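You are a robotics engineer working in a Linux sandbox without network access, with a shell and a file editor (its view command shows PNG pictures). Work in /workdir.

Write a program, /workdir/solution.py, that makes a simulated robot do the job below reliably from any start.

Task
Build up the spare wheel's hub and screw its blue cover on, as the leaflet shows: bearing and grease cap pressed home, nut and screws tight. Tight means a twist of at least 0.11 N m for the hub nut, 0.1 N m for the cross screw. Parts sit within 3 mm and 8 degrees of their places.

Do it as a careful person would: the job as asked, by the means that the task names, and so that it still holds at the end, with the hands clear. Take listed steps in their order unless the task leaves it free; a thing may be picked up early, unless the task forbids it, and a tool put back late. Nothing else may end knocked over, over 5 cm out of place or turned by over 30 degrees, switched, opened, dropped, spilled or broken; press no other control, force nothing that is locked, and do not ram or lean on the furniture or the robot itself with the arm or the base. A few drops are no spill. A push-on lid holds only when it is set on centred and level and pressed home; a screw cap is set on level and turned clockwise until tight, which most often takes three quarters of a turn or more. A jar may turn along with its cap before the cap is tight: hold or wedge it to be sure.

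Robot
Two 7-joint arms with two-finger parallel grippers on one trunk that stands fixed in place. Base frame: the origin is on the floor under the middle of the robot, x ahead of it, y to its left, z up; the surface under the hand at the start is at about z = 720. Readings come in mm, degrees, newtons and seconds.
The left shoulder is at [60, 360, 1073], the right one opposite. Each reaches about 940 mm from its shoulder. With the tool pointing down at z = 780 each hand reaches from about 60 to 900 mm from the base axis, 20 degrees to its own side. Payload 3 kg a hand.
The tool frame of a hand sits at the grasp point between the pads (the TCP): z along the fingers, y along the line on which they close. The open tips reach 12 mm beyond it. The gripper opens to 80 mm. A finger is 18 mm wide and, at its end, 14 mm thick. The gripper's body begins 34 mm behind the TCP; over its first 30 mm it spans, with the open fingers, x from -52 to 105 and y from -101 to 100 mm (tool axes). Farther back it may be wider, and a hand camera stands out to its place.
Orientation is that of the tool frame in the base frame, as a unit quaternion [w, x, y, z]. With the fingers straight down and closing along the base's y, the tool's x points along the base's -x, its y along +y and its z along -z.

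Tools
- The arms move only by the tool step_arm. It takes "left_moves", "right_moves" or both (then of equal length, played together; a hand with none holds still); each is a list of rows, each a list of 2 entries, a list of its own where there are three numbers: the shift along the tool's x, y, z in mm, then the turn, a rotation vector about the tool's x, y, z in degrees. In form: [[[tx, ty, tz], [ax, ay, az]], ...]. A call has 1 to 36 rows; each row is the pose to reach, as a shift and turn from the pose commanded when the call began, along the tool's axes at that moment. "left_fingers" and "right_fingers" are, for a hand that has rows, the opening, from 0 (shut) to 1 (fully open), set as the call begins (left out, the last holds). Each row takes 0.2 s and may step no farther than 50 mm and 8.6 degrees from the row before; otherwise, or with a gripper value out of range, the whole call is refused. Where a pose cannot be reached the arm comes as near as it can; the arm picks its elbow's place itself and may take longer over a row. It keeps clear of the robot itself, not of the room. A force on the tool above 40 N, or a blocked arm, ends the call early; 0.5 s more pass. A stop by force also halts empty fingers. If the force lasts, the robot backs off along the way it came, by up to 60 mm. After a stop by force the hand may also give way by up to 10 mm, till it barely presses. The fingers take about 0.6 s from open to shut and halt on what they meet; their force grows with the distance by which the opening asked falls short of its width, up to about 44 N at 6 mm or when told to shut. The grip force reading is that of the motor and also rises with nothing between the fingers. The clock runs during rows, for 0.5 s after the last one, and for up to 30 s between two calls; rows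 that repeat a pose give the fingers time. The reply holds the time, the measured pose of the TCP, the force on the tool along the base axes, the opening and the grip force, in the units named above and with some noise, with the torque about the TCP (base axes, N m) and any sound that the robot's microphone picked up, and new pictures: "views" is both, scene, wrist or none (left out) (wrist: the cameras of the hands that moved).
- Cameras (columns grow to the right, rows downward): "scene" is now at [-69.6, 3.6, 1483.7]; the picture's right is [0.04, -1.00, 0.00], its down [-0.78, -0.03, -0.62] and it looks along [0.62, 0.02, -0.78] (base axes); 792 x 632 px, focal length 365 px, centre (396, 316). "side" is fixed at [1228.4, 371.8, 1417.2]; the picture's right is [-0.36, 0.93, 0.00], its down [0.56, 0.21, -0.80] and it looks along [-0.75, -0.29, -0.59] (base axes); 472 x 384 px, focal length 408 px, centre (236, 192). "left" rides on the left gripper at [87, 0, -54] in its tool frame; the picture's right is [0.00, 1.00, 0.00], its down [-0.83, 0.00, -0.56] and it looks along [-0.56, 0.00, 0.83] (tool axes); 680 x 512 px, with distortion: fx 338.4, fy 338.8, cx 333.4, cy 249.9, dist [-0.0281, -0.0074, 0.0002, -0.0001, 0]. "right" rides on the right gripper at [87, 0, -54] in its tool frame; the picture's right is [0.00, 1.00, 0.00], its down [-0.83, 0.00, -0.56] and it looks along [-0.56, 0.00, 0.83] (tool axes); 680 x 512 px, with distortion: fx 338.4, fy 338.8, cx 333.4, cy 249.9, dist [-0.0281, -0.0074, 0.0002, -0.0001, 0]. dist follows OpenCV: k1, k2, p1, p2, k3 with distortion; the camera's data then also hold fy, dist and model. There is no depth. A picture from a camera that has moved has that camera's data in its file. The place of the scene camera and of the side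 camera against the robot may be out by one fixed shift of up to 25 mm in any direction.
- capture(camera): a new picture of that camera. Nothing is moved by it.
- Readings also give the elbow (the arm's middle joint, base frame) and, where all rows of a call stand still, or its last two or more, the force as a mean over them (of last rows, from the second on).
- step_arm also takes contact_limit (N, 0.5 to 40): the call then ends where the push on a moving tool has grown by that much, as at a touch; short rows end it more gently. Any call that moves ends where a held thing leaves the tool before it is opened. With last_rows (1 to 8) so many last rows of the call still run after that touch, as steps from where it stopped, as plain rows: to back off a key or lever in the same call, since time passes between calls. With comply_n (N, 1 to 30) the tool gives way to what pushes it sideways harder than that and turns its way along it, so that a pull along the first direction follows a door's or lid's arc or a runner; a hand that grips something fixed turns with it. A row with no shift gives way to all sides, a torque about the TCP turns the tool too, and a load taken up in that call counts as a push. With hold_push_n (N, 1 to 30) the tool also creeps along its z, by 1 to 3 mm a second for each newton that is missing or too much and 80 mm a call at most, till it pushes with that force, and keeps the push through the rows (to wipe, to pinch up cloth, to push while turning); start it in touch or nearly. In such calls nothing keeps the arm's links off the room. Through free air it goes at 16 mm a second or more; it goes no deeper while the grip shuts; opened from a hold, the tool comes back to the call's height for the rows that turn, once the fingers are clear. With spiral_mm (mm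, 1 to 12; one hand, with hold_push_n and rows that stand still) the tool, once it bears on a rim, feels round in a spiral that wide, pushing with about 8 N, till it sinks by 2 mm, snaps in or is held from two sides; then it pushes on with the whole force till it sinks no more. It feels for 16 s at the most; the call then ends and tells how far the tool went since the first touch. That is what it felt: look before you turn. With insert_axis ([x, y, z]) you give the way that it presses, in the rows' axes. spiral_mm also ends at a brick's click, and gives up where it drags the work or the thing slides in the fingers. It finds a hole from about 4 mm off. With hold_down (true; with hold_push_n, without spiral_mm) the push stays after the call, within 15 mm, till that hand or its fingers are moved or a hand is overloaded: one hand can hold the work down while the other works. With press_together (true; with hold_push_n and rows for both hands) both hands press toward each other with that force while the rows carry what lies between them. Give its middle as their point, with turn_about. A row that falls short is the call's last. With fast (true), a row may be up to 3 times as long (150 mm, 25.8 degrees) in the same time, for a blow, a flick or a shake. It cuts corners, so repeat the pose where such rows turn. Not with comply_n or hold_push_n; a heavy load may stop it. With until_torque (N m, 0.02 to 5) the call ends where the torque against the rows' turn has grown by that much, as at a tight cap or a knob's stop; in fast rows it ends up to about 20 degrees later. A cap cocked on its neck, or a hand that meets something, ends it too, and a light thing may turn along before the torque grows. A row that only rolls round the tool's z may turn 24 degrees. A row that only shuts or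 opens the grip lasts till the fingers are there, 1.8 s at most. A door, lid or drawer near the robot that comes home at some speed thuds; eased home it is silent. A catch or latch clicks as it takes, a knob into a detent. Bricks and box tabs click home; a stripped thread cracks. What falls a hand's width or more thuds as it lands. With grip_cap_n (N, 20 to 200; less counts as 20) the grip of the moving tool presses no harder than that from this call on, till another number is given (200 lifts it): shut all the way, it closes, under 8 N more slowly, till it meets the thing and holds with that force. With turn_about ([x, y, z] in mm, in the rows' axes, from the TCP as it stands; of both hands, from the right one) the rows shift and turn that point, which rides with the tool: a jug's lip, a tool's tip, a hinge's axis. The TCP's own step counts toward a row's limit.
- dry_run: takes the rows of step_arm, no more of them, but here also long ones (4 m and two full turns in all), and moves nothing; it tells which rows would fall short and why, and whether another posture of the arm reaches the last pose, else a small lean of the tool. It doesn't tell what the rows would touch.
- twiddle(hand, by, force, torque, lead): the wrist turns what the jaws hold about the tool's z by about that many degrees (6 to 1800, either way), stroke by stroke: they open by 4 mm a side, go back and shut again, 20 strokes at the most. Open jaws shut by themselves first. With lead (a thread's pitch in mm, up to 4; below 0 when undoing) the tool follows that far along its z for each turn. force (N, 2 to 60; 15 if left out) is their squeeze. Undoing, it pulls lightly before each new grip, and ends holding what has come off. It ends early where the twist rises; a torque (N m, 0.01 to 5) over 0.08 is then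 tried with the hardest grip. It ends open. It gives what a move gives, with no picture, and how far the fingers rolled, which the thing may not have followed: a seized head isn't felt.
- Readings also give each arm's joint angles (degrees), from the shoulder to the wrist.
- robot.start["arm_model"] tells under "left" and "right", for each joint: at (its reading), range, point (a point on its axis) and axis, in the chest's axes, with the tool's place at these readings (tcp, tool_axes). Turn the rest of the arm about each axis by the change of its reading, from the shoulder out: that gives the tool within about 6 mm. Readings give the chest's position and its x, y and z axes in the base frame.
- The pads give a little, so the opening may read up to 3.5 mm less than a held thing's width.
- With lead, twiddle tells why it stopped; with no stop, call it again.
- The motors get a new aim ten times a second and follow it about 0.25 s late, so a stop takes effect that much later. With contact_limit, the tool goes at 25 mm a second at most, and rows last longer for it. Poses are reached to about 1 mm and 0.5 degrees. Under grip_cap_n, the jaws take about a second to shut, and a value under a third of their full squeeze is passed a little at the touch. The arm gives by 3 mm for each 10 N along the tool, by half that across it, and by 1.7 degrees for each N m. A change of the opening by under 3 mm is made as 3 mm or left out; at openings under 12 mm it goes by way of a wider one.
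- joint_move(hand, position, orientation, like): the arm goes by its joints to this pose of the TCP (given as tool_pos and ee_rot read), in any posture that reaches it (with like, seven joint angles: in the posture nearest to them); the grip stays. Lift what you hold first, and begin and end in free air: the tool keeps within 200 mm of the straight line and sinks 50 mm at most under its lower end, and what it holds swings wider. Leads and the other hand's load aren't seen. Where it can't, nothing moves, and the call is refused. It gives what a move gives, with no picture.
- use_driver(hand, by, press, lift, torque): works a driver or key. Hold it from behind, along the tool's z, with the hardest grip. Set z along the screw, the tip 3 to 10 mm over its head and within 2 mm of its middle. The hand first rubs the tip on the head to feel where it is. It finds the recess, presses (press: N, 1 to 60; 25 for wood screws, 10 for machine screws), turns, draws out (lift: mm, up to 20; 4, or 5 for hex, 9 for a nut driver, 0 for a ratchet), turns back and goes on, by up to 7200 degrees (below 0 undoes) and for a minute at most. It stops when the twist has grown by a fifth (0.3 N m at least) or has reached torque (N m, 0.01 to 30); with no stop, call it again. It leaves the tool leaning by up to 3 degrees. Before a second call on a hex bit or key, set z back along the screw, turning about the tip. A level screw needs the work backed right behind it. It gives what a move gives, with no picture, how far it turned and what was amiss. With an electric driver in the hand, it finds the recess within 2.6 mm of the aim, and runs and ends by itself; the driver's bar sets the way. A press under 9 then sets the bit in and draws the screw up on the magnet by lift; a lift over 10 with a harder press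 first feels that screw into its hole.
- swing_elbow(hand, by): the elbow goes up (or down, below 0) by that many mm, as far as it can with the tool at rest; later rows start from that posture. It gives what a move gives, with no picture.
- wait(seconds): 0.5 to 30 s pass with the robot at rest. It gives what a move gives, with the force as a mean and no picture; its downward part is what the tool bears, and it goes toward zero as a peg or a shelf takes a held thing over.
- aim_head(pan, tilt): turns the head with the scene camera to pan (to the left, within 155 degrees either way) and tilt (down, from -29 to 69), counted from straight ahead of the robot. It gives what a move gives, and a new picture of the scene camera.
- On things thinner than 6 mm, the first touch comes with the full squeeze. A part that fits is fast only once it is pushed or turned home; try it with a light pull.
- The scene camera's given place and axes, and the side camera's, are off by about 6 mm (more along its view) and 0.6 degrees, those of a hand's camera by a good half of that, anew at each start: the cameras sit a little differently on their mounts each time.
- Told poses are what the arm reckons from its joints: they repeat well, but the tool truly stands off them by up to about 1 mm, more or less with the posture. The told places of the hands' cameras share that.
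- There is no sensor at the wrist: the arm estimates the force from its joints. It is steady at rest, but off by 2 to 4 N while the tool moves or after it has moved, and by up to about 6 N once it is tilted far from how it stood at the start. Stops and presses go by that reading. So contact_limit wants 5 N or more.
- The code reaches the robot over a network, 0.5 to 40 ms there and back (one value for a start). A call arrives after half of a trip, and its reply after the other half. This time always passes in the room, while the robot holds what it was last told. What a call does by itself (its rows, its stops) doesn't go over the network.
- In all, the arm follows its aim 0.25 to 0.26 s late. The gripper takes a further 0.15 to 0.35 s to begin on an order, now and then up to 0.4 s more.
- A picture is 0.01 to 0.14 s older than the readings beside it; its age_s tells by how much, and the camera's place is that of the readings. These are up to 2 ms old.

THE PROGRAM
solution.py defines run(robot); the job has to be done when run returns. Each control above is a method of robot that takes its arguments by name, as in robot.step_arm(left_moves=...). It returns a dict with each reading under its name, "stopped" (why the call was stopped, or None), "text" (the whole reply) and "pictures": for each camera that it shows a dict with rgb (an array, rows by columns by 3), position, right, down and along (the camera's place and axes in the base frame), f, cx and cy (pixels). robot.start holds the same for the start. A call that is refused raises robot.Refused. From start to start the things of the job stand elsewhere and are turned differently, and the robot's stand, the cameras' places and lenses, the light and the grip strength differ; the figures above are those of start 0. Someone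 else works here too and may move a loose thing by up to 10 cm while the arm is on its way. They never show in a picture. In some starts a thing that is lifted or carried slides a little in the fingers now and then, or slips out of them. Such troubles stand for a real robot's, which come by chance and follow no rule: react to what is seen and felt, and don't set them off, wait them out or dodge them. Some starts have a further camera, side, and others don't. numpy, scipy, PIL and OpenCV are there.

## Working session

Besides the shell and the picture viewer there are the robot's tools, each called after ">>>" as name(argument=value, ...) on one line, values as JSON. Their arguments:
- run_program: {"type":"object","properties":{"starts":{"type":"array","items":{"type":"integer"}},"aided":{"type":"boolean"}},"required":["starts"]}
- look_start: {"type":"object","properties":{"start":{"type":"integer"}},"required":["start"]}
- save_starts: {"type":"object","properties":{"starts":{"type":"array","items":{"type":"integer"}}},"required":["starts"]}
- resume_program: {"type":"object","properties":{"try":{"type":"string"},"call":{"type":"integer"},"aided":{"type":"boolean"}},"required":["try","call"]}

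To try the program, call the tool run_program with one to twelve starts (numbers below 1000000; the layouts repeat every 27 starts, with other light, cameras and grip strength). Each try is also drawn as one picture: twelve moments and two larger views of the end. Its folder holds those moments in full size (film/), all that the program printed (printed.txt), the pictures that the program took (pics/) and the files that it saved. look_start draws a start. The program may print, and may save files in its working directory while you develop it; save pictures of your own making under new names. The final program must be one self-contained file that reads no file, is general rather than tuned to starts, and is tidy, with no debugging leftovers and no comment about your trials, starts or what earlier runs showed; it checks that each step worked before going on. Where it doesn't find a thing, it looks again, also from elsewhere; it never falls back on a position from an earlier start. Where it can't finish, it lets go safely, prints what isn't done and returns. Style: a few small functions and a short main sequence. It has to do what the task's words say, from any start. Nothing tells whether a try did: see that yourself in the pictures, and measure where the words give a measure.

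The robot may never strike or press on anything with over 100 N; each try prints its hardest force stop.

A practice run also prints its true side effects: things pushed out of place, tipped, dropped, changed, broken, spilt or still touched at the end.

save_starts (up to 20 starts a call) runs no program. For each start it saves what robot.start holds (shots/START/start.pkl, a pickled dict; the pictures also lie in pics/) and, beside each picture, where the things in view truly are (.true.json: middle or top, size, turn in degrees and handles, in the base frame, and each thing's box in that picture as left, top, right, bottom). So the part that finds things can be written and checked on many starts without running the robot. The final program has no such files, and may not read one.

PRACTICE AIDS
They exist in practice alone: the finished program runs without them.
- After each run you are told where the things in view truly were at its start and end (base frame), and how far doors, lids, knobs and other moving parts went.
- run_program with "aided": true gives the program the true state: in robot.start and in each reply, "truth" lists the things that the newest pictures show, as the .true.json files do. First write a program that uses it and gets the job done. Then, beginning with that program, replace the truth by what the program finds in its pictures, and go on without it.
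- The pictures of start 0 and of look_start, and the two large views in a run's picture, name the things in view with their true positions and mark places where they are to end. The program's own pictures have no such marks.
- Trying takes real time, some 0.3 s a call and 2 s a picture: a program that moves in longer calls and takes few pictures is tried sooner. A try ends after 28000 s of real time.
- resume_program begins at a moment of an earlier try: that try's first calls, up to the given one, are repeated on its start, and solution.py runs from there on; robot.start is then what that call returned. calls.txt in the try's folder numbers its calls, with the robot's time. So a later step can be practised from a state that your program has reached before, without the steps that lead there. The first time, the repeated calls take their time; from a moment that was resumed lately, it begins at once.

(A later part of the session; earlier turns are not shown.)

```bash
cd /workdir; cat src/h_grasp.py src/i_stock.py src/j_fetch.py src/k_hub.py
```

```text
# ---------------------------------------------------------------- planning a grasp

class Grasp:
    """A tool pose on a part that is this wide between the pads. offset, axis and up are in the tool's axes."""

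    def __init__(self, part, p, R, width, square=True):
        self.part, self.p, self.R, self.width, self.square = part, p, R, width, square
        self.opening, self.least = width + 10, .3 * width if square else 2.5
        self.pivot = None                             # the point about which the screwdriver swivels between the pads
        self.offset, self.axis, self.up = (part.centre - p) @ R, part.axis @ R, Z @ R

    def before(self, distance):
        return self.p - unit(self.R[:, 2] - Z) * distance

    def load(self):
        return self.carried(np.zeros(3), np.eye(3)).skin()

    def carried(self, p, R):
        """The part with the tool at this pose."""
        return Part(self.part.kind, p + R @ self.offset, R @ self.axis)


def room(site, p, R, opening, parts):
    """For rows of tool poses: the hand's clearance from what is fixed, and from the loose parts."""
    hand = hand_points(p, R, opening)
    fixed = np.minimum(site.distance(hand), site.floor_distance(hand) + 2.2).min(-1)
    near = [part for part in parts if norm(part.centre - p).min() < 160]
    return fixed, np.min([part.distance(hand).min(-1) for part in near] + [fixed + 50], axis=0)


def toes(p, R, width):
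    """For rows of tool poses: the corners of the fingertips, opened for parts of these widths."""
    corners = grid((-9, 9), (-14, -1e-3, 1e-3, 14), (TIP,))
    corners = corners + np.sign(corners * Y) * (width / 2 + 5)[:, None, None]
    return p[:, None] + corners @ R.swapaxes(1, 2)


def over_wheel(site, part, p, R, width):
    """Raises tool poses on a part that lies on the wheel, to keep the hand off the tyre."""
    if site.ground(part.centre) <= BOARD or part.level:
        return p
    return p + np.clip(2.7 - site.distance(hand_points(p, R, width + 10)).min(1), 0, 6)[:, None] * Z


def square_poses(site, part, leans):
    """Tool poses with the pads along a part's round side, at these angles to its axis; their widths and costs."""
    kind = part.kind
    level = unit(np.cross(part.axis, Z)) if part.tilt > 5 else site.axes[:, 0]
    level = unit(level - part.axis * (level @ part.axis))
    around, lean, sideways = grid(np.arange(0, 360, 10), leans, (-7, -5, -2.5, 0, 2.5, 5, 7)).T
    y = turn(part.axis, around) @ level
    z = -part.axis * np.cos(np.radians(lean))[:, None] - np.cross(y, part.axis) * np.sin(np.radians(lean))[:, None]
    keep = (z[:, 2] < -.55) & (np.abs(y[:, 2]) < .3)
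    R, sideways = np.stack([np.cross(y, z), y, z], -1)[keep], sideways[keep]
    _, a, b = kind.bodies[0]
    a, width = max(a, b - 22), np.full(len(R), 2. * kind.radius)
    line = part.centre + np.linspace(a, b, 21)[:, None] * part.axis
    p = line[10] - R[:, :, 0] * sideways[:, None] - R[:, :, 2] * (TIP - max((b - a) / 2, 4.5))
    corners = toes(p, R, width)
    short = kind.toe_gap - site.floor_distance(corners).min(1)
    if part.tilt < 30:
        short = np.maximum(short, -9 - ((corners - part.centre) @ part.axis).min(1) - kind.half)
    p = p - R[:, :, 2] * (np.maximum(short, 0) / -R[:, 2, 2])[:, None]
    p = over_wheel(site, part, p, R, width)
    hold = on_pads(kind, line, p, R) * (b - a) / min(b - a, 8)
    return p, R, width, (sideways / 5) ** 2 + 4 * (np.abs(sideways) > 5) + np.where(hold < .4, np.inf, 6 * (1 - np.minimum(hold, 1)) ** 2)


def pinch_poses(site, part):
    """Level pinches from any side with the fingertips down by the floor, which can move a part but not right it."""
    yaw, pitch, sideways = grid(np.arange(-180, 180, 10), np.r_[-50:31:5, 33.5], (-6, -3, 0, 3, 6)).T
    R, points = facing(yaw, pitch), part.skin()
    along = R[:, :, 1] @ (points - part.centre).T
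    width, middle = np.ptp(along, axis=1), (along.max(1) + along.min(1)) / 2
    p = part.centre + R[:, :, 1] * middle[:, None] + np.cross(R[:, :, 1], Z) * sideways[:, None]
    p -= R[:, :, 2] * TIP + R[:, :, 0] * np.clip(pitch / 5, -6, 6)[:, None]
    corners = toes(p, R, width)
    p[:, 2] += np.maximum((site.ground(corners) + part.kind.toe_gap - corners[..., 2]).max(1), -6)
    p = over_wheel(site, part, p, R, width)
    hold, slant = on_pads(part.kind, points, p, R), np.sin(2 * np.radians(angle(R[:, :, 1], part.axis)))
    return p, R, width, 4 * slant ** 2 + np.where(hold < .25, np.inf, 12 * (1 - np.minimum(hold, .8)) ** 2)


def on_pads(kind, points, p, R):
    """For rows of tool poses: the share of the points that lie between the pads."""
    q = (points - p[:, None]) @ R
    return ((np.abs(q[..., 0]) < 7.5) & (q[..., 2] < TIP - min(kind.toe_gap, 1)) & (q[..., 2] > -7)).mean(1)


def grasps(arm, part, leans=None, among=None):
    """Grasps that are free and in reach, the best first: square ones at these leans, or else pinches."""
    site = arm.site
    others = [other for other in (among or site.parts) + site.fittings if other.distance(part.centre) > 0]
    p, R, width, cost = pinch_poses(site, part) if leans is None else square_poses(site, part, leans)
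    cost += (angle(R[:, :, 2], -Z) / 30) ** 2 + (R[:, 2, 1] / .12) ** 2
    tried = sum((norm(p - failed.p) < 10) & (norm((R - failed.R).reshape(-1, 9)) < .6) for failed in site.failures)
    cost += np.where(tried < 2, 5. * tried, np.inf)
    body = p[:, None] + BODY @ R.swapaxes(1, 2)
    cost[(site.local(body)[..., 1].max(1) > WALL - 2.5) | (site.floor_distance(body).min(1) < 2)] = np.inf
    order = np.argsort(cost)[:min(np.isfinite(cost).sum(), 700)]
    if not len(order):
        return
    p, R, width, cost = p[order], R[order], width[order], cost[order]
    for back in (0, 12, 30, 50):
        fixed, loose = room(site, p - unit(R[:, :, 2] - Z) * back, R, width + 10, others)
        cost += (np.maximum(7 - fixed, 0) / 3) ** 2 + (np.maximum(6 - loose, 0) / 3) ** 2
        cost[(fixed < 2.4) | (loose < .5)] = np.inf
    order = np.argsort(cost)[:np.isfinite(cost).sum()]
    for batch in range(0, min(len(order), 240), 40):
        for total, i in sorted((cost[i] + .6 * arm.effort(p[i], R[i]), i) for i in order[batch:batch + 40]):
            grasp = Grasp(part, p[i], R[i], width[i], leans is not None)
            if np.isfinite(total) and np.isfinite(arm.effort(grasp.before(50), R[i])):
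                yield grasp


def any_grasp(arm, part, among=None):
    """A grasp that can at least move a part, or None."""
    return next(chain(grasps(arm, part, np.arange(-150, 151, 5), among), grasps(arm, part, None, among)), None)


def stuck_parts(arm):
    """The parts that no grasp reaches, even when all others that can be taken away are gone."""
    left, count = [part for part in arm.site.parts if part.kind is not DRIVER], None
    fixed = [part for part in arm.site.parts if part.kind is DRIVER]
    while count != len(left):
        count = len(left)
        for part in list(left):
            if any_grasp(arm, part, left + fixed):
                left.remove(part)
    return left


# ---------------------------------------------------------------- keeping track of the parts

# where to look, and the hand's yaw for it: on the side of the wheel where the parts lie, round the wheel, from high up
STATIONS = ((-50, 310, 0), (70, 310, 0), (170, 290, -60), (275, 285, -150), (270, 415, -110), (160, 425, -90),
            (50, 425, -90), (-60, 425, -70))
OUTSKIRTS = ((-180, 400, -70), (-180, 240, -70), (-230, 80, -140), (-210, -130, -140), (-90, -280, 40),
             (90, -280, 40), (200, -150, 40), (220, 140, 0), (390, 240, -30), (390, 410, -60))
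LOOKOUTS = ((0, 0, -40), (30, 330, -70), (260, 230, -30), (-210, 120, -110), (0, -280, 40), (210, -130, 20))


def survey(arm, stations=STATIONS):
    """Looks over the board and the table, from other sides each time, and lists the parts still to be fitted."""
    site, views, attempt = arm.site, [], arm.site.surveys % 6
    site.surveys += 1
    arm.release(80)
    for x, y, yaw in stations:
        target = site.at(x + (0, 35, -35)[attempt % 3], y, BOARD)
        yaws = yaw + (0, -35, 35)[attempt % 3] + np.array([0, -25, 25, -50, 50])
        view = arm.look_at(target, 175 + 40 * (attempt // 3), [facing(a, b) for b in (-28, -15, 0) for a in yaws])
        views += [view] if view else []
    site.wood = wood_tint(site, views)
    seats = [(SCREW, site.at(x, y, BOARD + 11)) for x, y in STANDS] + [(WASHER, site.at(*PEG, BOARD + 11))]
    parts = [seated(site, views, kind, place) for kind, place in seats if site.unfitted[kind]]
    site.parts = [part for part in site.parts if site.ground(part.centre) > BOARD]
    site.parts += [part for part in parts if part.score > .75]
    find_parts(site, views, site.missing())


def wheel_views(arm):
    """Steep pictures of the wheel from three sides, always from the same places."""
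    arm.release(80)
    return [arm.look_at(arm.site.at(0, 0, FLANGE) + 45 * tilted(90, yaw + 180), 210,
                        [facing(yaw + change, -22) for change in (0, 25, -25)]) for yaw in (40, -50, -140)]


def wheel_changes(site, views):
    """Views of what looks different on the wheel from before, but for the places where parts have been fitted."""
    fitted = [Part(POST, site.at(*post, FLANGE - 33)) for post in site.turned] if site.fitted else site.fittings[:1]
    fitted += [] if site.fitted else [Part(BUSH, site.at(*post, DISC + 38)) for post in POSTS]
    rim = circle(site.at(0, 0, FLANGE - 5), TYRE - 12, 36)[0]
    return [new.since(old, rim).without(fitted) for old, new in zip(site.wheel_before, views)
            if old and new and norm(old.eye - new.eye) < 10]


def fallen_part(site, views, kind):
    """The pose on the wheel that best explains the changes as a part of this kind."""
    span = np.arange(-TYRE, TYRE)
    places = site.at(0, 0, 0) + grid(span, span, (0,)).reshape(len(span), -1, 3)
    places[..., 2] = site.ground(places) + min(kind.half, kind.radius)
    shown = [view.shows(places).astype(np.float32) for view in views]
    image = sum(sample(view.change, view.project(places)) * w for view, w in zip(views, shown)) / (sum(shown) + .5)
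    for place in spots(places, image, places[..., 2] > DISC, 1.3 * max(kind.radius, 7), 1, .12):
        return locate(site, views, kind, locate(site, views, kind, place, 3).centre)


def search_wheel(arm, kind):
    """Looks for a part that may have fallen onto the wheel."""
    site = arm.site
    part = fallen_part(site, wheel_changes(site, wheel_views(arm)), kind)
    if part and part.score > .1 * site.in_vain(part) + .1:
        site.parts.append(part)


def search_driver(arm):
    """Looks from high up, all round the wheel, for the screwdriver's yellow collar, and then closely at it."""
    site = arm.site
    arm.release(80)
    for x, y, yaw in LOOKOUTS:
        view = arm.look_at(site.at(x, y, BOARD), 380, [facing(yaw + change, -25) for change in (0, 25, -25, 50, -50)])
        if view and any(look_for(arm, {DRIVER: 1}, place) for place in yellow_spots(site, [view])):
            return


def searches(arm, kind):
    """Ever wider searches for a part, one for each item that is drawn."""
    site = arm.site
    for attempt in range(5):
        if site.dropped and attempt % 2 == 0:
            yield search_driver(arm) if kind is DRIVER else search_wheel(arm, kind)
        if attempt == 2 and kind not in (CAP, DRIVER):
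            yield rake_out(arm, kind)
        yield survey(arm, STATIONS + OUTSKIRTS * (attempt > (0 if site.dropped else 2)))


def parts_of(arm, kind):
    """The known parts of a kind, the easiest first. Searches if there is none."""
    site = arm.site
    for _ in chain([None], searches(arm, kind)):
        parts = [part for part in site.parts if part.kind is kind]
        if parts:
            return sorted(parts, key=lambda part: part.tilt / 50 - min(part.score, 1)
                          - min(site.distance(part.centre) / 40, 1))
    raise GiveUp(f'no {kind.name} was found')


def look_for(arm, wanted, place):
    """Looks from several sides for parts that have come to lie near a place, and adds them to the list."""
    site = arm.site
    place = np.r_[place[:2], site.ground(place) + 5]
    yaw = -110 if site.local(place)[0] > 200 else -70 if site.local(place)[1] > 380 else -10
    distance, sides, pitches = (230, (45, -25, -95), (-12, -25)) if wanted.get(DRIVER) else (150, (25, -25), (-28, -15, -40))
    views = [arm.look_at(place, distance, [facing(yaw + side + a, b) for b in pitches for a in (0, 25, -25, 50, -50)])
             for side in sides]
    return find_parts(site, [view for view in views if view], wanted) if any(views) else []


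def still_there(arm, part):
    """Checks a part from where the hand is, if it can be seen well. In doubt it is looked for anew."""
    site, heading = arm.site, angle_about(Z, X, part.axis)
    view = arm.look().without([other for other in site.parts if other is not part])
    part.check = (0, 0, Z)
    if site.ground(part.centre) > BOARD or part.kind is DRIVER and view.shows(part.centre - 8 * part.axis[None]) < 1:
        return True
    like = search_pose(site, [view], part.kind, part.centre, (part.tilt,) * 2, level=part.level,
                       headings=(heading - 8, heading + 8))
    sight = unit(part.centre - view.eye)
    shift = np.cross(sight, np.cross(like.centre - part.centre, sight)) * [1, 1, 0]
    rival = 0 if part.level or part.doubts or sight[2] > -.6 else locate(site, [view], part.kind, part.centre).score - .12
    part.check = (like.score, rival, shift)
    enough = (.4 if part.kind in (CAP, DRIVER) else .6) * min(part.score, 1.2) / (1 + part.doubts)
    if like.score > max(enough, rival) and norm(shift) < 2.5 + part.doubts:
        part.centre = part.centre + .4 * shift
        return True
    site.parts.remove(part)
    for found in look_for(arm, {part.kind: 1}, part.centre):
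        found.doubts = part.doubts + 1 if norm(found.centre - part.centre) < 10 else 0
    return False


# ---------------------------------------------------------------- picking parts up

def take(arm, grasp):
    """Picks a part up, after a last look at it."""
    site, part, kind = arm.site, grasp.part, grasp.part.kind
    site.failures.append(grasp)
    arm.release(grasp.opening)
    arm.go(grasp.before(50), grasp.R)
    site.failures.pop()
    grasp.p = grasp.p - part.centre
    if not still_there(arm, part):
        raise Retry(f'the {kind.name} lies elsewhere')
    grasp.p += part.centre
    near = grasp.before(min(part.centre[2] + part.depth(-Z) + TIP + 5 - grasp.p[2], 40))
    site.parts.remove(part)
    site.failures.append(grasp)
    arm.lost = part
    if kind is DRIVER:
        site.driver_home = site.driver_home or grasp
    for goal in (near, grasp.p):
        if arm.feel(goal, step=4, force=8) and norm(arm.p - goal) > 2:
            raise Retry(f'a finger met something beside the {kind.name}')
        arm.settle(goal, grasp.R)
    if kind is WASHER and not part.level:
        arm.feel(grasp.p - 3 * Z, step=.5, force=5)
        st(arm, '  floor %.1f' % (arm.p[2] - grasp.p[2]))
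    arm.grip(20 if kind.soft else 200)
    st(arm, '  grip %s sq %d pitch %d w %.1f' % (kind.name, grasp.square, angle_about(grasp.R[:, 1], grasp.R[:, 2], -Z), grasp.width))
    if not (.7 * grasp.width if grasp.square and not kind.soft else grasp.least) < arm.opening < grasp.width + 2:
        raise Retry(f'the fingers missed the {kind.name}')
    arm.held = Grasp(grasp.carried(grasp.p, grasp.R), arm.p, arm.R, grasp.width, grasp.square)
    arm.held.offset[1] *= not grasp.square
    arm.held.pivot = grasp.pivot
    arm.move(grasp.before(45), grasp.R, step=15)
    site.failures.pop()


def holds(arm, grasp, place, tilt=0., yaws=np.arange(-180, 180, 15), standing=False):
    """Tool poses that bring a part's middle to a place, or stand it there, the best first. tilt None: as it lay."""
    site = arm.site
    lean = angle_about(Y, -Z, grasp.up if tilt is None else grasp.axis)
    R = facing(np.array(yaws), np.sign(lean) * (abs(lean) - (tilt or 0)))
    p = place - R @ grasp.offset
    if standing:
        p[:, 2] = place[2] - (grasp.load() @ R[0, 2]).min()
    others = [part for part in site.parts if part is not grasp.part]
    fixed, loose = np.min([room(site, p + up * Z, R, grasp.opening, others) for up in (0, 30)], axis=0)
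    free = np.flatnonzero((fixed > 2.4) & (loose > 3))
    costs = [arm.effort(p[i], R[i]) + arm.effort(p[i] + 30 * Z, R[i]) + (angle(R[i, :, 0], arm.R[:, 0]) / 90) ** 2
             + (max(10 - fixed[i], 0) / 5) ** 2 for i in free]
    return [(p[i], R[i]) for cost, i in sorted(zip(costs, free)) if np.isfinite(cost)]


def hover(arm, pose, rise):
    p, R = pose
    arm.go(p + (rise + 20) * Z, R)
    arm.move(p + rise * Z, R)
    arm.settle(p + rise * Z, R, .3)


def sink(arm, height, slack, step):
    """Lowers the held part till it bears, feeling round for the opening if it lands more than slack too high."""
    for _ in range(2):
        arm.feel(arm.p * [1, 1, 0] + (height - 3) * Z, step)
        if arm.p[2] < height + slack:
            return
        st(arm, '  spiral %.1f' % (arm.p[2] - height))
        arm.hold(3, hold_push_n=6, spiral_mm=4, insert_axis=(-Z @ arm.R).tolist())
    if arm.p[2] > height + slack:
        raise Retry(f'the {arm.held.part.kind.name} did not go in')


def lower(arm, pose, rise, slack, step=2.):
    hover(arm, pose, rise)
    sink(arm, pose[0][2], slack, step)


def let_go(arm, rise=40.):
    arm.release(arm.held.opening)
    arm.lost = None
    arm.move(arm.p + rise * Z, step=15)


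def free_places(site):
    """Places just over the board with room all round, the roomiest first."""
    places = site.at(0, 0, 0) + grid(np.arange(30, 200, 10), np.arange(270, 380, 10), (BOARD + 1.5,)) @ site.axes.T
    near = np.min([site.distance(places)] + [part.distance(places) for part in site.parts], axis=0)
    return places[np.argsort(-np.minimum(near, 55) + .05 * norm(places - site.at(90, 330, BOARD)))[:12:3]]


def upright_spot(arm, grasp):
    """A tool pose that stands a grasped part on the board, or a screw in a stand; None if there is none."""
    site, screw = arm.site, grasp.part.kind is SCREW
    places = [site.at(x, y, BOARD + 2) for x, y in STANDS] if screw else free_places(site)
    places = [place for place in places if all(part.distance(place) > 9 for part in site.parts if part is not grasp.part)]
    tilts = () if not grasp.square else (0,) if screw else (0, 15, 30)
    return next((pose for tilt in tilts for place in places for pose in holds(arm, grasp, place, tilt, standing=True)), None)


def righting_grasp(arm, part):
    """A grasp by which a part can be stood upright in the open, or None."""
    for leans in (np.r_[-35:51:5], np.r_[-45:56:5] if part.kind is SCREW else np.r_[-60:76:5]):
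        for grasp in islice(grasps(arm, part, leans), 0, 20, 4):
            if upright_spot(arm, grasp):
                return grasp


def lying_spot(arm, grasp):
    """A tool pose that lays a grasped part down as it lay, if it can be where it is easy to right."""
    poses = [pose for place in free_places(arm.site) for pose in holds(arm, grasp, place, None, standing=True)]
    for p, R in poses[:24:2]:
        if righting_grasp(arm, grasp.carried(p - 1.5 * Z, R)):
            return p, R
    if not poses:
        raise GiveUp(f'there is no room to put the {grasp.part.kind.name} down')
    return poses[0]


def set_down(arm):
    """Puts the held part down in the open, upright if the hand can turn it so."""
    grasp, kind = arm.held, arm.held.part.kind
    pose = upright_spot(arm, grasp)
    into_stand = pose and kind is SCREW
    p, R = pose or lying_spot(arm, grasp)
    print('  set down', kind.name, bool(pose), arm.site.local(p).round())
    lower(arm, (p, R), *((12, 4, 1) if into_stand else (8, 20)))
    let_go(arm)
    centre = p + R @ grasp.offset - 2 * Z
    if into_stand:
        arm.site.parts.append(Part(kind, centre, level=BOARD + 11))
    else:
        look_for(arm, {kind: 1}, centre)


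def shifting_grasp(arm, parts):
    """A grasp that improves how one of these parts lies, or moves another out of its way; None if there is none."""
    for plan in (righting_grasp, any_grasp):
        for grasp in filter(None, (plan(arm, part) for part in parts)):
            return grasp
    stuck = stuck_parts(arm)
    for part in (part for part in parts if part not in stuck):
        neighbours = sorted(arm.site.parts, key=lambda other: other.distance(part.centre))
        return next(filter(None, (any_grasp(arm, other) for other in neighbours if other.kind is not DRIVER)), None)


def fetch(arm, kind, goal, leans=(0,), **options):
    """Takes a part, in several goes if it lies badly. Returns the tool pose that has it upright at the goal."""
    if arm.held:
        lay_driver_back(arm)
    arm.site.wheel_before = arm.site.wheel_before or wheel_views(arm)
    for _ in range(8):
        parts = parts_of(arm, kind)
        direct = (grasp for part in parts if part.tilt < 5 and arm.site.ground(part.centre) <= BOARD
                  for grasp in islice(grasps(arm, part, leans), 10))
        for grasp in direct:
            if holds(arm, grasp, goal, **options):
                take(arm, grasp)
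                for pose in holds(arm, arm.held, goal, **options):
                    return pose
                raise Retry(f'the {kind.name} is not held well')
        grasp = shifting_grasp(arm, parts)
        if grasp:
            take(arm, grasp)
            set_down(arm)
        else:
            rake_out(arm, kind)
    raise Retry(f'the {kind.name} could not be brought upright')


# ---------------------------------------------------------------- building up the hub

AXLE_TOP = DISC + 41
NUT_PITCH, NUT_FLATS = 1.5, 18.5
SEATS = {BEARING: DISC + 13, SPACER: DISC + 20, SEAL: DISC + 19, WASHER: DISC + 26.5, NUT: DISC + 42, CAP: DISC + 26}


def onto_axle(arm, kind, **options):
    pose = fetch(arm, kind, arm.site.at(0, 0, SEATS[kind]), **options)
    lower(arm, pose, AXLE_TOP + kind.half + 3 - SEATS[kind], 2.5 if kind is NUT else 6)


def slide_on(arm, kind):
    onto_axle(arm, kind)
    let_go(arm)
    arm.site.unfitted[kind] -= 1


def press_on(arm, kind, opening):
    """Puts a part on the axle and presses it with both fingertips, harder and harder, till it snaps home."""
    if arm.site.unfitted[kind]:
        arm.snapped = False
        slide_on(arm, kind)
    top = arm.site.at(0, 0, SEATS[kind] + kind.half + TIP)
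    arm.move(top + 6 * Z, opening=opening)
    arm.feel(top - 6 * Z, step=1)
    st(arm, 'touch')
    for force in (20, 30):
        if not arm.snapped:
            arm.hold(12, hold_push_n=force)
            st(arm, 'press %d' % force)
    if not arm.snapped:
        arm.move(arm.p - 18 * Z, step=2.5)
        st(arm, 'press hard')
    arm.move(top + 40 * Z, step=15)
    if not arm.snapped:
        raise Retry(f'the {kind.name} did not snap home')


def wound_back(arm, p):
    """Hand yaws at a place that leave the wrist room for a long clockwise stroke."""
    yaws = np.arange(-180, 180, 15)
    wrists = [arm.postures(p, facing(yaw))[0][:1, 6] for yaw in yaws]
    return [yaw for yaw, wrist in zip(yaws, wrists) if len(wrist) and 65 < wrist[0] < 100]


def take_anew(arm, place, opening, squeeze):
    """Lets go, winds the wrist back by whole sides of a hexagon and grips again at a place."""
    arm.release(opening)
    arm.spin(-60 * max((108 - arm.q[6]) // 60, 0))
    arm.move(place, facing(angle_about(Z, Y, arm.R[:, 1])))
    arm.grip(squeeze)


def screw_nut(arm):
    """Runs the nut down. It is tight when it stands still and its corners force the jaws apart."""
    site = arm.site
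    onto_axle(arm, NUT, yaws=wound_back(arm, site.at(0, 0, AXLE_TOP + 10)))
    st(arm, 'nut touch')
    start, turned = site.at(0, 0, arm.p[2]), arm.spin(240, hold_push_n=3)
    while turned < 3300:
        take_anew(arm, start - min(turned, 1900) / 360 * NUT_PITCH * Z, 32, 20)
        op = arm.opening
        if arm.opening < NUT_FLATS - 3:
            raise Retry('the hub nut has not stayed on the axle')
        turned += arm.spin(240 if turned < 1850 else 85)
        st(arm, 'stroke %d op %.1f q7 %d' % (turned, op, arm.q[6]))
        if turned > 1900 and arm.opening > NUT_FLATS + 1:
            arm.release(32)
            arm.move(start + 40 * Z)
            arm.lost, site.unfitted[NUT] = None, 0
            return
    raise GiveUp('the hub nut does not get tight')


def seat_bush(arm, post):
    site, seat = arm.site, arm.site.at(*post, DISC + 38)
    lower(arm, fetch(arm, BUSH, seat, leans=(-20, -10, 0, 10, 20)), 8, 6, step=1)
    let_go(arm)
    views = chain([arm.look()], filter(None, (arm.look_at(seat, 150, [facing(yaw, -15)]) for yaw in (0, -70, -140))))
    if not any(seated(site, [view], BUSH, seat).score > .6 for view in views):
        arm.lost = Part(BUSH, seat)
        raise Retry('the bush has not stayed on its post')
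    site.unfitted[BUSH] -= 1
```

```bash
cd /workdir; cat src/l_cover.py src/m_screws.py src/n_driver.py src/o_rake.py src/y_main.py
```

```text
# ---------------------------------------------------------------- the cover

COVER_RADIUS = 131.9
KNOB = 29.7                           # the top of its knob above its flange
SLOT_EDGES = ((35.5, 16.1), (44.3, 15.5), (55.6, 14.3), (64.3, 13.1))


def cover_axes(x):
    """x, single or in rows: the middle of the flange's top, its lean about x and y, and the way the slots point."""
    return Rot.from_rotvec(x[..., 3:5] @ [X, Y], degrees=True).as_matrix() @ turn(Z, x[..., 5])


def cover_rim(x, view=None):
    axis = cover_axes(x)[:, 2]
    return circle(x[:3] - 1.65 * axis, COVER_RADIUS, 90, axis)


def cover_marks(x, view=None):
    """The holes, slots and knob."""
    holes = [circle(np.r_[post, -1.2], 3.4, 12) for post in POSTS]
    slots = [segment(np.r_[far, -15, z], np.r_[far, 15, z], 8) for far, z in SLOT_EDGES]
    points, tangents = joined(holes + slots + [circle((KNOB - 1.2) * Z, 21.2, 24)])
    return x[:3] + points @ cover_axes(x).T, tangents @ cover_axes(x).T


def rough_cover(views, centre):
    """The pose near a place that has blue within the rim and none beyond it, by a random search that narrows in."""
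    poses = np.r_[centre, 0, 0, 0] + RANDOM.normal(0, (70, 70, 20, 12, 12, 0), (1000, 6))
    for width in (60, 40, 25, 16, 10, 7, 5, 3, 2):
        grows, scores = np.array([-1, -.6, -.2, .2, .6, 1]), 0
        rings = np.concatenate([circle(-1.65 * Z, COVER_RADIUS + width * grow, 24)[0] for grow in grows])
        points = poses[:, None, :3] + rings @ cover_axes(poses).swapaxes(1, 2)
        for view in views:
            blue = view.lookup('blue', lambda: ramp(view.log[..., 2] - view.log[..., 0], .1, .6), view.project(points))
            scores -= ((blue - .5) * view.shows(points)) @ np.sign(grows).repeat(24)
        best = poses[np.argsort(-scores)[:15]]
        poses = best.repeat(30, 0) + RANDOM.normal(0, (.3, .3, .2, .12, .12, 0), (450, 6)) * width
    return best[0]


def measure_cover(views, centre):
    """The cover's pose, and the share of its marks that the pictures bear out."""
    x = fit([view.blueness() for view in views], cover_rim, rough_cover(views, centre), (9, 9, 9, 5, 5, 1), (8, 5, 3))[0]
    level = norm(x[3:5]) < 2
    x[3:5] *= not level
    x[5] = max(np.arange(-180, 180.), key=lambda yaw: sum(
        best_shift(view, cover_marks(np.r_[x[:5], yaw]), np.zeros((1, 3)), 1.5)[1] for view in views))
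    return fit(views, cover_marks, x, (2, 2, 2, *[.001 if level else .1] * 2, 2), (4, 3, 2, 2))


def find_cover(arm):
    """Looks at the cover from three sides, near where it was last. Returns the middle of its flange and its axes."""
    site = arm.site
    for attempt in range(4):
        views, yaws = [], (0, 70, 140) if site.local(site.cover)[1] > -150 else (0, 60, -30)
        for distance, yaw, pitch in zip((290, 200, 200), yaws, (-30, -15, -10)):
            choices = [facing(yaw + 20 * attempt + change, tip) for tip in (pitch, 0) for change in (0, 25, -25)]
            view = arm.look_at(site.cover, distance + 30 * attempt, choices)
            if view and not views:
                x = rough_cover([view], site.cover)
                site.cover = np.r_[x[:2], np.clip(x[2], COVER_REST, FLANGE)]
            views += [view] if view else []
        if len(views) > 1:
            x, share = measure_cover(views, site.cover)
            print('  cover', x, share)
            if share > .38:
                return x[:3], cover_axes(x)
    raise GiveUp('the cover was not found')


def carry_cover(arm, centre, axes):
    """Takes the cover by its knob and lowers it onto the bushes."""
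    site, up, change = arm.site, axes[:, 2], arm.site.axes @ axes.T
    start, end = centre + (KNOB + 2) * up, site.at(0, 0, FLANGE + KNOB + 2)
    R = min((frame(facing(yaw)[:, 0], -up) for yaw in range(-60, 121, 15)), key=lambda R: arm.effort(start, R)
            + arm.effort(end, change @ R) + max(10 - room(site, start, R, 70, [])[0], 0))
    arm.go(start + 35 * up, R)
    arm.move(start + 16 * up, opening=70)
    arm.settle(start + 16 * up, R)
    if arm.feel(start, step=4, force=8) and norm(arm.p - start) > 2:
        raise Retry('a finger met the cover')
    arm.settle(start, R, .3)
    arm.grip()
    if not 40 < arm.opening < 49:
        raise Retry('the fingers missed the knob')
    end, R = end + change @ R[:, 0] * ((arm.p - start) @ R[:, 0]), change @ arm.R
    arm.held = Grasp(Part(COVER, centre, up), arm.p, arm.R, 50)
    height = end[2] + 5 if norm(end - start) < 10 else max(end[2] + 25, start[2] + 15)
    arm.move(np.r_[start[:2], height], frame(arm.R[:, 0], -Z), step=15)
    arm.move(np.r_[end[:2], height], R, step=25)
    arm.move(end + 3 * Z, R, step=10)
    arm.settle(end + 3 * Z, R, .5, lever=100)
    arm.feel(arm.p - 10 * Z, step=1.5, force=8)
    print('  cover down', arm.p - end, Rot.from_matrix(arm.R @ R.T).as_rotvec(degrees=True))
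    let_go(arm)
    site.cover = site.at(0, 0, FLANGE)


def fit_cover(arm):
    """Puts the cover on, and shifts it till its holes stand over the posts."""
    site, other = arm.site, arm.other.site
    park(arm.other)
    for allowed in (1.4, 1.4, 1.6, 1.9, 2.2, 2.6):
        centre, axes = find_cover(arm)
        misses = np.array([centre + axes @ [*post, 0] - site.at(*post, FLANGE) for post in POSTS])
        if norm(misses[:, :2]).max() < allowed and misses[:, 2].max() < 3:
            site.fitted, other.fitted = ([Part(COVER, seen.at(0, 0, FLANGE))] for seen in (site, other))
            other.wheel_before = None
            return park(arm)
        carry_cover(arm, centre, axes)
    raise GiveUp('the cover does not line up with the posts')


def park(arm):
    arm.go(arm.site.at(-40, 345 if arm.side == 'left' else -480, 1080), facing())


# ---------------------------------------------------------------- the screws

def find_round(view, place, radius):
    """The middle of a hole or a screw's head, which are not blue, near a place on the cover, and how well it fits."""
    def rim(x, view=None):
        return circle(x, radius, 24)
    place = place + best_shift(view.blueness(), rim(place), grid(*[np.arange(-7, 7, .5)] * 2, (0,)), 1)[0]
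    return fit([view.blueness()], rim, place, (1, 1, .01), (2, 2))


def insert_screw(arm, post):
    """Puts a screw through the cover, and draws the hole over the post with it."""
    site = arm.site
    seat = site.at(*post, FLANGE - 1.5)
    p, R = fetch(arm, SCREW, seat)
    arm.go(p + 36 * Z, R)
    hole, share = find_round(arm.look(), seat, 3.4)
    off = (hole - seat) * [1, 1, 0] * (share > .35)
    print('  hole', off, share)
    hover(arm, (p + .8 * off, R), 16)
    if norm(off) > 1.4 and arm.feel(arm.p - 7 * Z, step=1) and arm.p[2] < p[2] + 12:
        st(arm, '  drift %.1f' % (arm.p[2] - p[2]))
        arm.settle(np.r_[p[:2], arm.p[2] + .5], R)
    sink(arm, p[2], 4, 1.5)
    st(arm, 'screw in %.1f' % (arm.p[2] - p[2]))
    let_go(arm)
    site.unfitted[SCREW] -= 1
    site.turned[post] = 0


def run_down(arm, post):
    """Turns a screw with the fingers till its head bears. They come down on it square to the dome."""
    site = arm.site
    if post not in site.turned:
        insert_screw(arm, post)
    place, outward = site.at(*post, FLANGE + TIP + 2.5), angle_about(Z, X, np.r_[post, 0])
    R = min((facing(outward), facing(outward + 180)), key=lambda R: arm.effort(place, R))
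    arm.go(place + 35 * Z, R)
    arm.move(place + 12 * Z, R, opening=21)
    arm.settle(place + 12 * Z, R)
    arm.feel(place, step=3, force=8)
    arm.grip()
    while 7 < arm.opening < 12:
        site.turned[post] += arm.spin(300)
        st(arm, 'stroke %d' % site.turned[post])
        if site.turned[post] > 2000:
            arm.release(14)
            return arm.move(place + 40 * Z)
        take_anew(arm, place - min(site.turned[post] / 1000, 1) * Z, 14, 200)
    del site.turned[post]
    site.unfitted[SCREW] += 1
    arm.lost = Part(SCREW, place)
    raise Retry('the screw has not stayed in its hole')


# ---------------------------------------------------------------- the screwdriver

HANDLE = 33.5


def tip_of(arm):
    return arm.held.offset + BLADE_TIP * arm.held.axis


def set_tip(arm, tip):
    arm.held.axis = unit(arm.held.pivot - tip)
    arm.held.offset = tip - BLADE_TIP * arm.held.axis


def driver_grasps(arm, part, alongs, pitches, yaws=(0,)):
    """Free grasps on the screwdriver as it lies, this far from its collar; the best first. Fingers that come down
    askew to it turn it as they shut."""
    site, options = arm.site, []
    others = [other for other in site.parts + site.fittings if other is not part]
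    for (along, pitch, roll), yaw in product(grid(alongs, pitches, (0, 8, 15, -8, -15)), yaws):
        R = turn(Z, yaw) @ frame(-part.axis, -Z) @ turn(X, roll) @ turn(Y, -pitch)
        middle, width, skew = part.centre + along * part.axis, HANDLE if along >= 0 else 5., (yaw + 90) % 180 - 90
        span = (width + 18 * abs(np.sin(np.radians(skew)))) / np.cos(np.radians(skew))
        low = site.floor_distance(toes(middle[None], R[None], np.array([span]))).min()
        depth, axis = max((1.2 - low) / -R[2, 2], 3), turn(Z, skew) @ part.axis
        if depth > 8.5 or span > 68:
            continue
        grasp = Grasp(Part(DRIVER, middle - along * axis, axis), middle - depth * R[:, 2], R, width, along >= 0)
        grasp.part, grasp.pivot, grasp.opening = part, depth * Z, span + 10
        if all(min(room(site, grasp.before(back), R, grasp.opening, others)) > 2.4 for back in (0, 20, 50)):
            tried = sum(norm(grasp.p - failed.p) + 20 * norm((R - failed.R).ravel()) < 3 for failed in site.failures)
            cost = 5 * tried + depth / 2 + (abs(pitch) + abs(skew)) / 20 + abs(along - alongs[0]) / 10
            options.append((cost, grasp))
    options.sort(key=lambda option: option[0])
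    for batch in range(0, len(options), 30):
        priced = [(cost + arm.effort(grasp.p, grasp.R) + arm.effort(grasp.before(50), grasp.R), grasp)
                  for cost, grasp in options[batch:batch + 30]]
        yield from (grasp for cost, grasp in sorted(priced, key=lambda option: option[0]) if np.isfinite(cost))


def homeward_grasp(arm, part):
    """Any grasp on the fallen screwdriver and a tool pose that lays it where it lay at first; None if there is none."""
    home = arm.site.driver_home
    for yaws in ((0, 180), (25, -25, 155, -155), (45, -45, 135, -135, 62, -62, 118, -118)) if home else ():
        for grasp in driver_grasps(arm, part, (45, 60, 75, 0, -30, -60, -90), (0, 20, -20, 35, -35), yaws):
            R = frame(Z, home.part.axis) @ frame(Z, grasp.R @ grasp.axis).T @ grasp.R
            p = home.part.centre + Z - R @ grasp.offset
            if room(arm.site, p, R, grasp.width + 10, [])[0] > 2.4 and np.isfinite(arm.effort(p, R)):
                grasp.pivot = None
                return grasp, (p, R)


def carry_driver_home(arm, part):
    """Moves the screwdriver from where it has fallen to where it lay."""
    plan = homeward_grasp(arm, part)
    if not plan:
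        raise GiveUp('the screwdriver is out of reach')
    take(arm, plan[0])
    lower(arm, plan[1], 8, 20)
    let_go(arm)
    look_for(arm, {DRIVER: 1}, arm.site.driver_home.part.centre)


def swivel_poses(arm, foot, R, first, last):
    """Tool poses that end with the axes R and keep the blade's tip on a foot, while the blade leans from a first to a
    last angle about R's y. The screwdriver then swivels between the pads. The first pose is a little way off."""
    pivot, blade, poses = arm.held.pivot, tip_of(arm) - arm.held.pivot, []
    for share, gap in zip(np.r_[0, np.linspace(0, 1, 12)], np.r_[25, np.zeros(12)]):
        axes = R @ turn(Y, (first - angle_about(Y, Z, blade)) * max(1 - 1.4 * share, 0))
        way = R @ turn(Y, first + share * (last - first)) @ Z
        poses.append((foot - (norm(blade) + gap) * way - axes @ pivot, axes))
    return poses


def swivel(arm, foot, poses):
    """Tells whether the swivel ran to its end."""
    arm.go(*poses[0])
    arm.move(*poses[1], step=5, contact_limit=15)
    done = arm.follow(poses[2:], contact_limit=20)
    st(arm, 'swivel')
    pivot = arm.held.pivot
    set_tip(arm, pivot + unit((foot - arm.p) @ arm.R - pivot) * norm(tip_of(arm) - pivot))
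    return done


def point_down(arm):
    """Swivels the screwdriver till it points along the fingers, by leaning its blade lightly on the tyre's side."""
    site, options = arm.site, []
    for heading in np.arange(45., 100, 7.5):
        foot = site.at(0, 0, DISC - 4) + (TYRE + 2.5) * tilted(90, heading)
        poses = swivel_poses(arm, foot, facing(heading), 62, 0)
        clear = min(room(site, p, R, arm.opening, [])[0] for p, R in poses)
        effort = arm.effort(*poses[0]) + np.median([arm.effort(*pose) for pose in poses[4::4]])
        options.append((effort + (max(35 - clear, 0) / 10) ** 2, heading, foot, poses))
    print('  point down', min(options)[:2])
    _, heading, foot, poses = min(options)
    done = swivel(arm, foot, poses)
    arm.move(arm.p + 25 * tilted(80, heading), step=10)
    if not done:
        raise Retry('the screwdriver did not swivel')


def take_driver(arm):
    """Brings the screwdriver into the hand, pointing along the fingers, unless it is there."""
    if not arm.held:
        part = parts_of(arm, DRIVER)[0]
        grasp = next(driver_grasps(arm, part, (60, 56), (0, 10, 20)), None)
        if not grasp:
            carry_driver_home(arm, part)
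            raise Retry('the screwdriver lay badly')
        take(arm, grasp)
        arm.move(arm.p + 30 * Z, step=15)
    if arm.held.axis[2] > -.9:
        point_down(arm)
        measure_tip(arm)
    if abs(tip_of(arm)[0]) > 12:
        lay_driver_down(arm)
        raise Retry('the screwdriver sat askew in the hand')


def lay_driver_down(arm):
    """Puts the held screwdriver where it lay: tip first, and then it swivels down flat."""
    home = arm.site.driver_home
    foot = home.p + home.R @ (home.pivot - norm(tip_of(arm) - arm.held.pivot) * home.axis)
    foot[2], last = BOARD + 2, angle_about(Y, Z, -home.axis)
    swivel(arm, foot, swivel_poses(arm, foot, home.R, last - 57, last - 1.8))
    let_go(arm)
    look_for(arm, {DRIVER: 1}, home.part.centre)


def lay_driver_back(arm):
    """Sees to it that the screwdriver lies where it did."""
    def at_home():
        part = None if arm.held else parts_of(arm, DRIVER)[0]
        return part and norm(part.centre - home.part.centre) < 25 and angle(part.axis, home.part.axis) < 15
    home = arm.site.driver_home
    if home and not at_home():
        take_driver(arm)
        lay_driver_down(arm)
        if not at_home():
            raise Retry('the screwdriver has rolled away')
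    arm.site.driver_home = None


def see_tip(arm, view, reach):
    """Finds the blade's tip in a picture, by the four sides of its black end. Tells whether they were clear."""
    pivot, blade = arm.held.pivot, tip_of(arm) - arm.held.pivot
    swings, sideways, _ = grid(np.arange(-reach, reach, .2), np.arange(-4, 4, .2), (0,)).T
    tips = pivot + turn(Y, np.degrees(swings / norm(blade))) @ blade + sideways[:, None] * Y
    sides = ((grid((-2.5, -1.7, -.9), (-3,), (0,)), -Y), (grid((-2.5, -1.7, -.9), (3,), (0,)), Y),
             (grid((0,), (-2, -1.2, 1.2, 2), (0,)), X), (grid((-2.7,), (-1, 0, 1), (0,)), -X))

    def light(points):
        return sample(view.log.mean(2), view.project(arm.p + (tips[:, None] + points) @ arm.R.T)).mean(1)
    steps = np.array([light(side + .7 * out) - light(side - .7 * out) for side, out in sides])
    best = (np.sign(steps) * np.sqrt(np.abs(steps))).sum(0).argmax()
    print('  tip', tips[best], '%.2f' % steps[:, best].min())
    if steps[:, best].min() > .04:
        set_tip(arm, tips[best])
        return True
    return False


def measure_tip(arm):
    """Finds the held driver's length by touching the board, and its tip in a picture."""
    place, R = free_places(arm.site)[0] * [1, 1, 0] + BOARD * Z, facing(angle_about(Z, Y, arm.R[:, 1]))
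    arm.go(place + 30 * Z - R @ tip_of(arm), R)
    view = arm.look()
    if not see_tip(arm, view, 12):
        see_tip(arm, view, 50)
    tip = tip_of(arm)
    arm.move(place + 12 * Z - R @ tip, R, step=10)
    if abs(tip[0]) < 12 and arm.feel(place - 14 * Z - R @ tip, step=1):
        st(arm, 'tip touch')
        set_tip(arm, np.r_[tip[:2], arm.p[2] - BOARD + .3])
    arm.move(arm.p + 12 * Z)
    see_tip(arm, arm.look(), 12)
    pose_of(arm)


def aim_driver(arm, post):
    """Measures a screw's head and the driver's tip, and brings the tip over the head. Returns the head."""
    head, R = arm.site.at(*post, FLANGE + 4), facing(40)
    arm.go(head + 15 * Z + 18 * unit(arm.site.at(0, 0, head[2]) - head) - R @ tip_of(arm), R)
    view = arm.look()
    head = find_round(view, head - 2.5 * Z, 5.)[0] + 2.5 * Z
    print('  head', arm.site.local(head))
    see_tip(arm, view, 7)
    arm.move(head + 7 * Z - R @ tip_of(arm), R)
    arm.settle(head + 7 * Z - R @ tip_of(arm), R, .4, lever=tip_of(arm)[2])
    return head


def draw_out(arm):
    """Lifts the driver out of a screw's head, turning it back while the twist wedges it there."""
    top = arm.p[2] + 18
    for _ in range(8):
        if abs(arm.moment[2]) < .25 and not arm.feel(arm.p + (top - arm.p[2]) * Z, force=10):
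            return
        arm.rows([[np.zeros(3), -2 * Z]] * 2, turn_about=tip_of(arm).tolist())
        st(arm, '  back')
    raise GiveUp('the screwdriver is stuck in a screw')


def tighten(arm, post):
    """Drives a screw till the twist rises with the tip in its head."""
    for attempt in range(6):
        take_driver(arm)
        head = aim_driver(arm, post)
        arm.read(arm.robot.use_driver(hand=arm.side, by=2400, press=12, lift=4, torque=.35))
        reach = arm.p + arm.R @ tip_of(arm) - head
        st(arm, 'driven %s' % reach)
        tight = 'twist has grown' in str(arm.stopped) and reach[2] < 0 and norm(reach[:2]) < 5
        draw_out(arm)
        print('  ', seen(arm, SCREW))
        if tight:
            return
        if attempt % 2:
            measure_tip(arm)
    raise GiveUp('a screw does not get tight')


# ---------------------------------------------------------------- parts that the fingers cannot reach

LANE = WALL - 7.5                             # where the blade's tip runs in the gap between the board and the wall


def blade_points(tips, way):
    return tips[..., None, :] - np.r_[1.5:30:2, 30:100:5][:, None] * way[..., None, :]


def blade_clearance(site, parts, tips, way):
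    """For rows of tip places and directions: how far the blade is from these parts and from all that is fixed."""
    blade = blade_points(tips, way)
    near = [site.distance(blade), site.floor_distance(blade)[..., 2:]] + [part.distance(blade) for part in parts]
    return np.min([distances.min(-1) for distances in near], axis=0) - 2.5


def gap_stroke(site, x):
    """Tip places and tool axes that sweep the gap from behind x, and on past the board's end."""
    blade = blade_points(site.at(x, LANE, TABLE + 1.5), site.axes @ tilted(132, 90))
    back = next(back for back in range(0, 900, 3) if all(
        part.distance(blade - back * site.axes[:, 0]).min() > 6.5 for part in site.parts))
    stations = [(x - back, LANE, 90), (max(x - back, 150), LANE, 90), (BOARD_END + 10, LANE, 70),
                (BOARD_END + 18, LANE - 6, 65), (BOARD_END + 45, LANE - 12, 55)]
    return [(site.at(x, y, TABLE + 1.5), frame(Z, site.axes @ tilted(132, heading))) for x, y, heading in stations]


def openness(site, places, parts):
    """How much room a part has at these places; on the table the board counts as in its way."""
    near = [site.distance(places), box_distance(site.local(places), (-300, -500, 0), (BOARD_END, BOARD_SIDE, BOARD))]
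    near[1] = np.where(places[:, 2] > BOARD, 99, 1.3 * near[1])
    return -np.log(sum(np.exp(-distances / 15) for distances in near + [part.distance(places) + 15 for part in parts]))


def poke_stroke(arm, part):
    """Tip places and tool axes that push a part a little way toward open ground; None if it cannot be done."""
    site = arm.site
    others = [other for other in site.parts + site.fittings if other is not part]
    heading, yaw, pitch = grid(np.arange(0, 360, 10), np.arange(-150, 61, 30), (0, -15, -28, -40)).T
    push, R = tilted(90 + 0 * heading, heading), facing(yaw, pitch)
    way = R @ unit(tip_of(arm))
    middle = part.centre + way * ((site.ground(part.centre) + 1.5 - part.centre[2]) / way[:, 2])[:, None]
    behind = np.array([part.depth(direction) for direction in push]) + 5.5 - pitch / 15
    first, last = middle - push * behind[:, None], middle + push * 22
    clear = [blade_clearance(site, others + [part], first + up * Z, way) for up in (0, 10, 25)]
    clear += [blade_clearance(site, others, tips, way) for tips in (middle, last)]
    gain = openness(site, part.centre + 25 * push, others) - np.abs(pitch) / 150 - np.abs(yaw + 70) / 600
    for i in sorted(np.flatnonzero(np.min(clear, axis=0) > .8), key=lambda i: -gain[i])[:150]:
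        if in_reach(arm, (first[i], last[i]), R[i]):
            return [(first[i], R[i]), (last[i], R[i])]


def hook_stroke(arm, part):
    """Tip places and tool axes that pull a ring by its bore from the edge of the gap onto the board."""
    first = part.centre * [1, 1, 0] + (BOARD + 1.5) * Z
    tips = first, first - 40 * arm.site.axes[:, 1]
    for R in (frame(tilted(90, heading), tilted(lean, 90)) for lean in (165, 155) for heading in (-90, -120, -60, 180, 0)):
        if in_reach(arm, tips, R):
            return [(tip, R) for tip in tips]


def in_reach(arm, tips, R):
    hands = [tip - R @ tip_of(arm) for tip in (*tips, tips[0] + 45 * Z)]
    return all(min(room(arm.site, p, R, arm.opening, [])) > 8 and np.isfinite(arm.effort(p, R)) for p in hands)


def freeing_stroke(arm, part):
    x, y, _ = arm.site.local(part.centre)
    if x > BOARD_END + 4 or y < BOARD_SIDE - 4:
        return poke_stroke(arm, part)
    return hook_stroke(arm, part) if part.kind.bore > 5 and part.centre[2] > BOARD - 4 else gap_stroke(arm.site, x)


def stroke(arm, stations):
    """Sets the blade in at the first station and moves it through the others, till something resists."""
    (p, R), *rest = [(tip - R @ tip_of(arm), R) for tip, R in stations]
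    arm.go(p + 45 * Z, R)
    arm.move(p + 15 * Z, R, step=15)
    arm.settle(p + 15 * Z, R, .5, lever=180)
    free = not arm.feel(p, force=7)
    for p, R in rest:
        free = free and arm.move(p, R, step=5, contact_limit=8)
        watch(arm)
    end = arm.p + arm.R @ tip_of(arm)
    arm.move(arm.p - 3 * unit(stations[1][0] - stations[0][0]) + 45 * Z, step=15)
    return end


def rake(arm, stations):
    """Makes a stroke and looks for the parts that it has moved."""
    site = arm.site
    take_driver(arm)
    end = stroke(arm, stations)
    if not see_tip(arm, arm.look(), 4):
        measure_tip(arm)
    tips = np.concatenate([np.linspace(a, b, 60) for (a, _), (b, _) in zip(stations, stations[1:])])
    site.parts = [part for part in site.parts if part.distance(tips).min() > 14]
    look_for(arm, {**site.missing(), DRIVER: 0}, end)


def rake_out(arm, kind):
    """Pushes the parts that no grasp reaches into the open with the screwdriver's blade."""
    site, swept = arm.site, False
    kinds = [kind] if site.unfitted[CAP] else [BUSH, SCREW]
    take_driver(arm)
    for _ in range(20):
        stuck = sorted((part for part in stuck_parts(arm) if part.kind in kinds), key=lambda part: -part.centre[0])
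        stations = next(filter(None, (freeing_stroke(arm, part) for part in stuck)), None)
        print('RAKE', [(part.kind.name, site.local(part.centre).round(), round(part.tilt)) for part in stuck])
        if not stations and not swept and any(site.missing()[kind] for kind in kinds):
            stations, swept = gap_stroke(site, -115), True
        if not stations:
            break
        rake(arm, stations)
        swept |= site.ground(stations[0][0]) > BOARD
    lay_driver_back(arm)


# ---------------------------------------------------------------- the job

def measure_wheel(left):
    right = left.other
    pictures = left.robot.start['pictures']
    centre, _ = max((find_wheel(View(pictures[name])) for name in ('scene', 'left', 'right')), key=lambda found: found[1])
    centre[2] = DISC
    learn_site(right, centre.copy())
    park(right)
    leaflet = find_leaflet(View(left.robot.capture(camera='scene')['pictures']['scene']))
    learn_site(left, centre.copy())
    left.site.leaflet = right.site.leaflet = leaflet
    print('  leaflet', leaflet)


def recover(arm):
    """Gets the hand clear, and empty of all but the screwdriver, after a step went wrong."""
    site = arm.site
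    if not arm.held:
        arm.release(min(arm.opening + 8, 80))
    if arm.p[2] < FLANGE + 60:
        arm.move(arm.p + 40 * Z, step=15)
    if arm.held and arm.held.pivot is None:
        set_down(arm)
    elif arm.lost and not arm.held:
        part, arm.lost = arm.lost, None
        if part.kind is COVER:
            site.cover = np.r_[part.centre[:2], FLANGE]
        elif site.ground(part.centre) > BOARD or not look_for(arm, {part.kind: 1}, part.centre):
            site.dropped = True
            next(searches(arm, part.kind))


def persist(step, arm, *details):
    """Does a step, and does it again if it goes wrong."""
    for attempt in range(12):
        try:
            if attempt:
                recover(arm)
            return step(arm, *details)
        except Retry as trouble:
            print(f'{trouble}: trying again')
    raise GiveUp('it went wrong too often')


def steps(left, right):
    return [('measure the wheel', measure_wheel, left),
            ('press the bearing in', press_on, left, BEARING, 16),
            ('put the spacer on', slide_on, left, SPACER),
            ('put the dust seal on', slide_on, left, SEAL),
            ('put the washer on', slide_on, left, WASHER),
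            ('tighten the hub nut', screw_nut, left),
            ('press the grease cap on', press_on, left, CAP, 20),
            *[(f'seat bush {i + 1}', seat_bush, left, post) for i, post in enumerate(POSTS)],
            ('fit the cover', fit_cover, right),
            *[(f'put screw {i + 1} in', insert_screw, left, post) for i, post in enumerate(POSTS)],
            *[(f'run screw {i + 1} down', run_down, left, post) for i, post in enumerate(POSTS)],
            *[(f'tighten screw {i + 1}', tighten, left, post) for i, post in enumerate(POSTS)],
            ('lay the screwdriver back', lay_driver_back, left),
            ('draw the hand back', park, left)]
```

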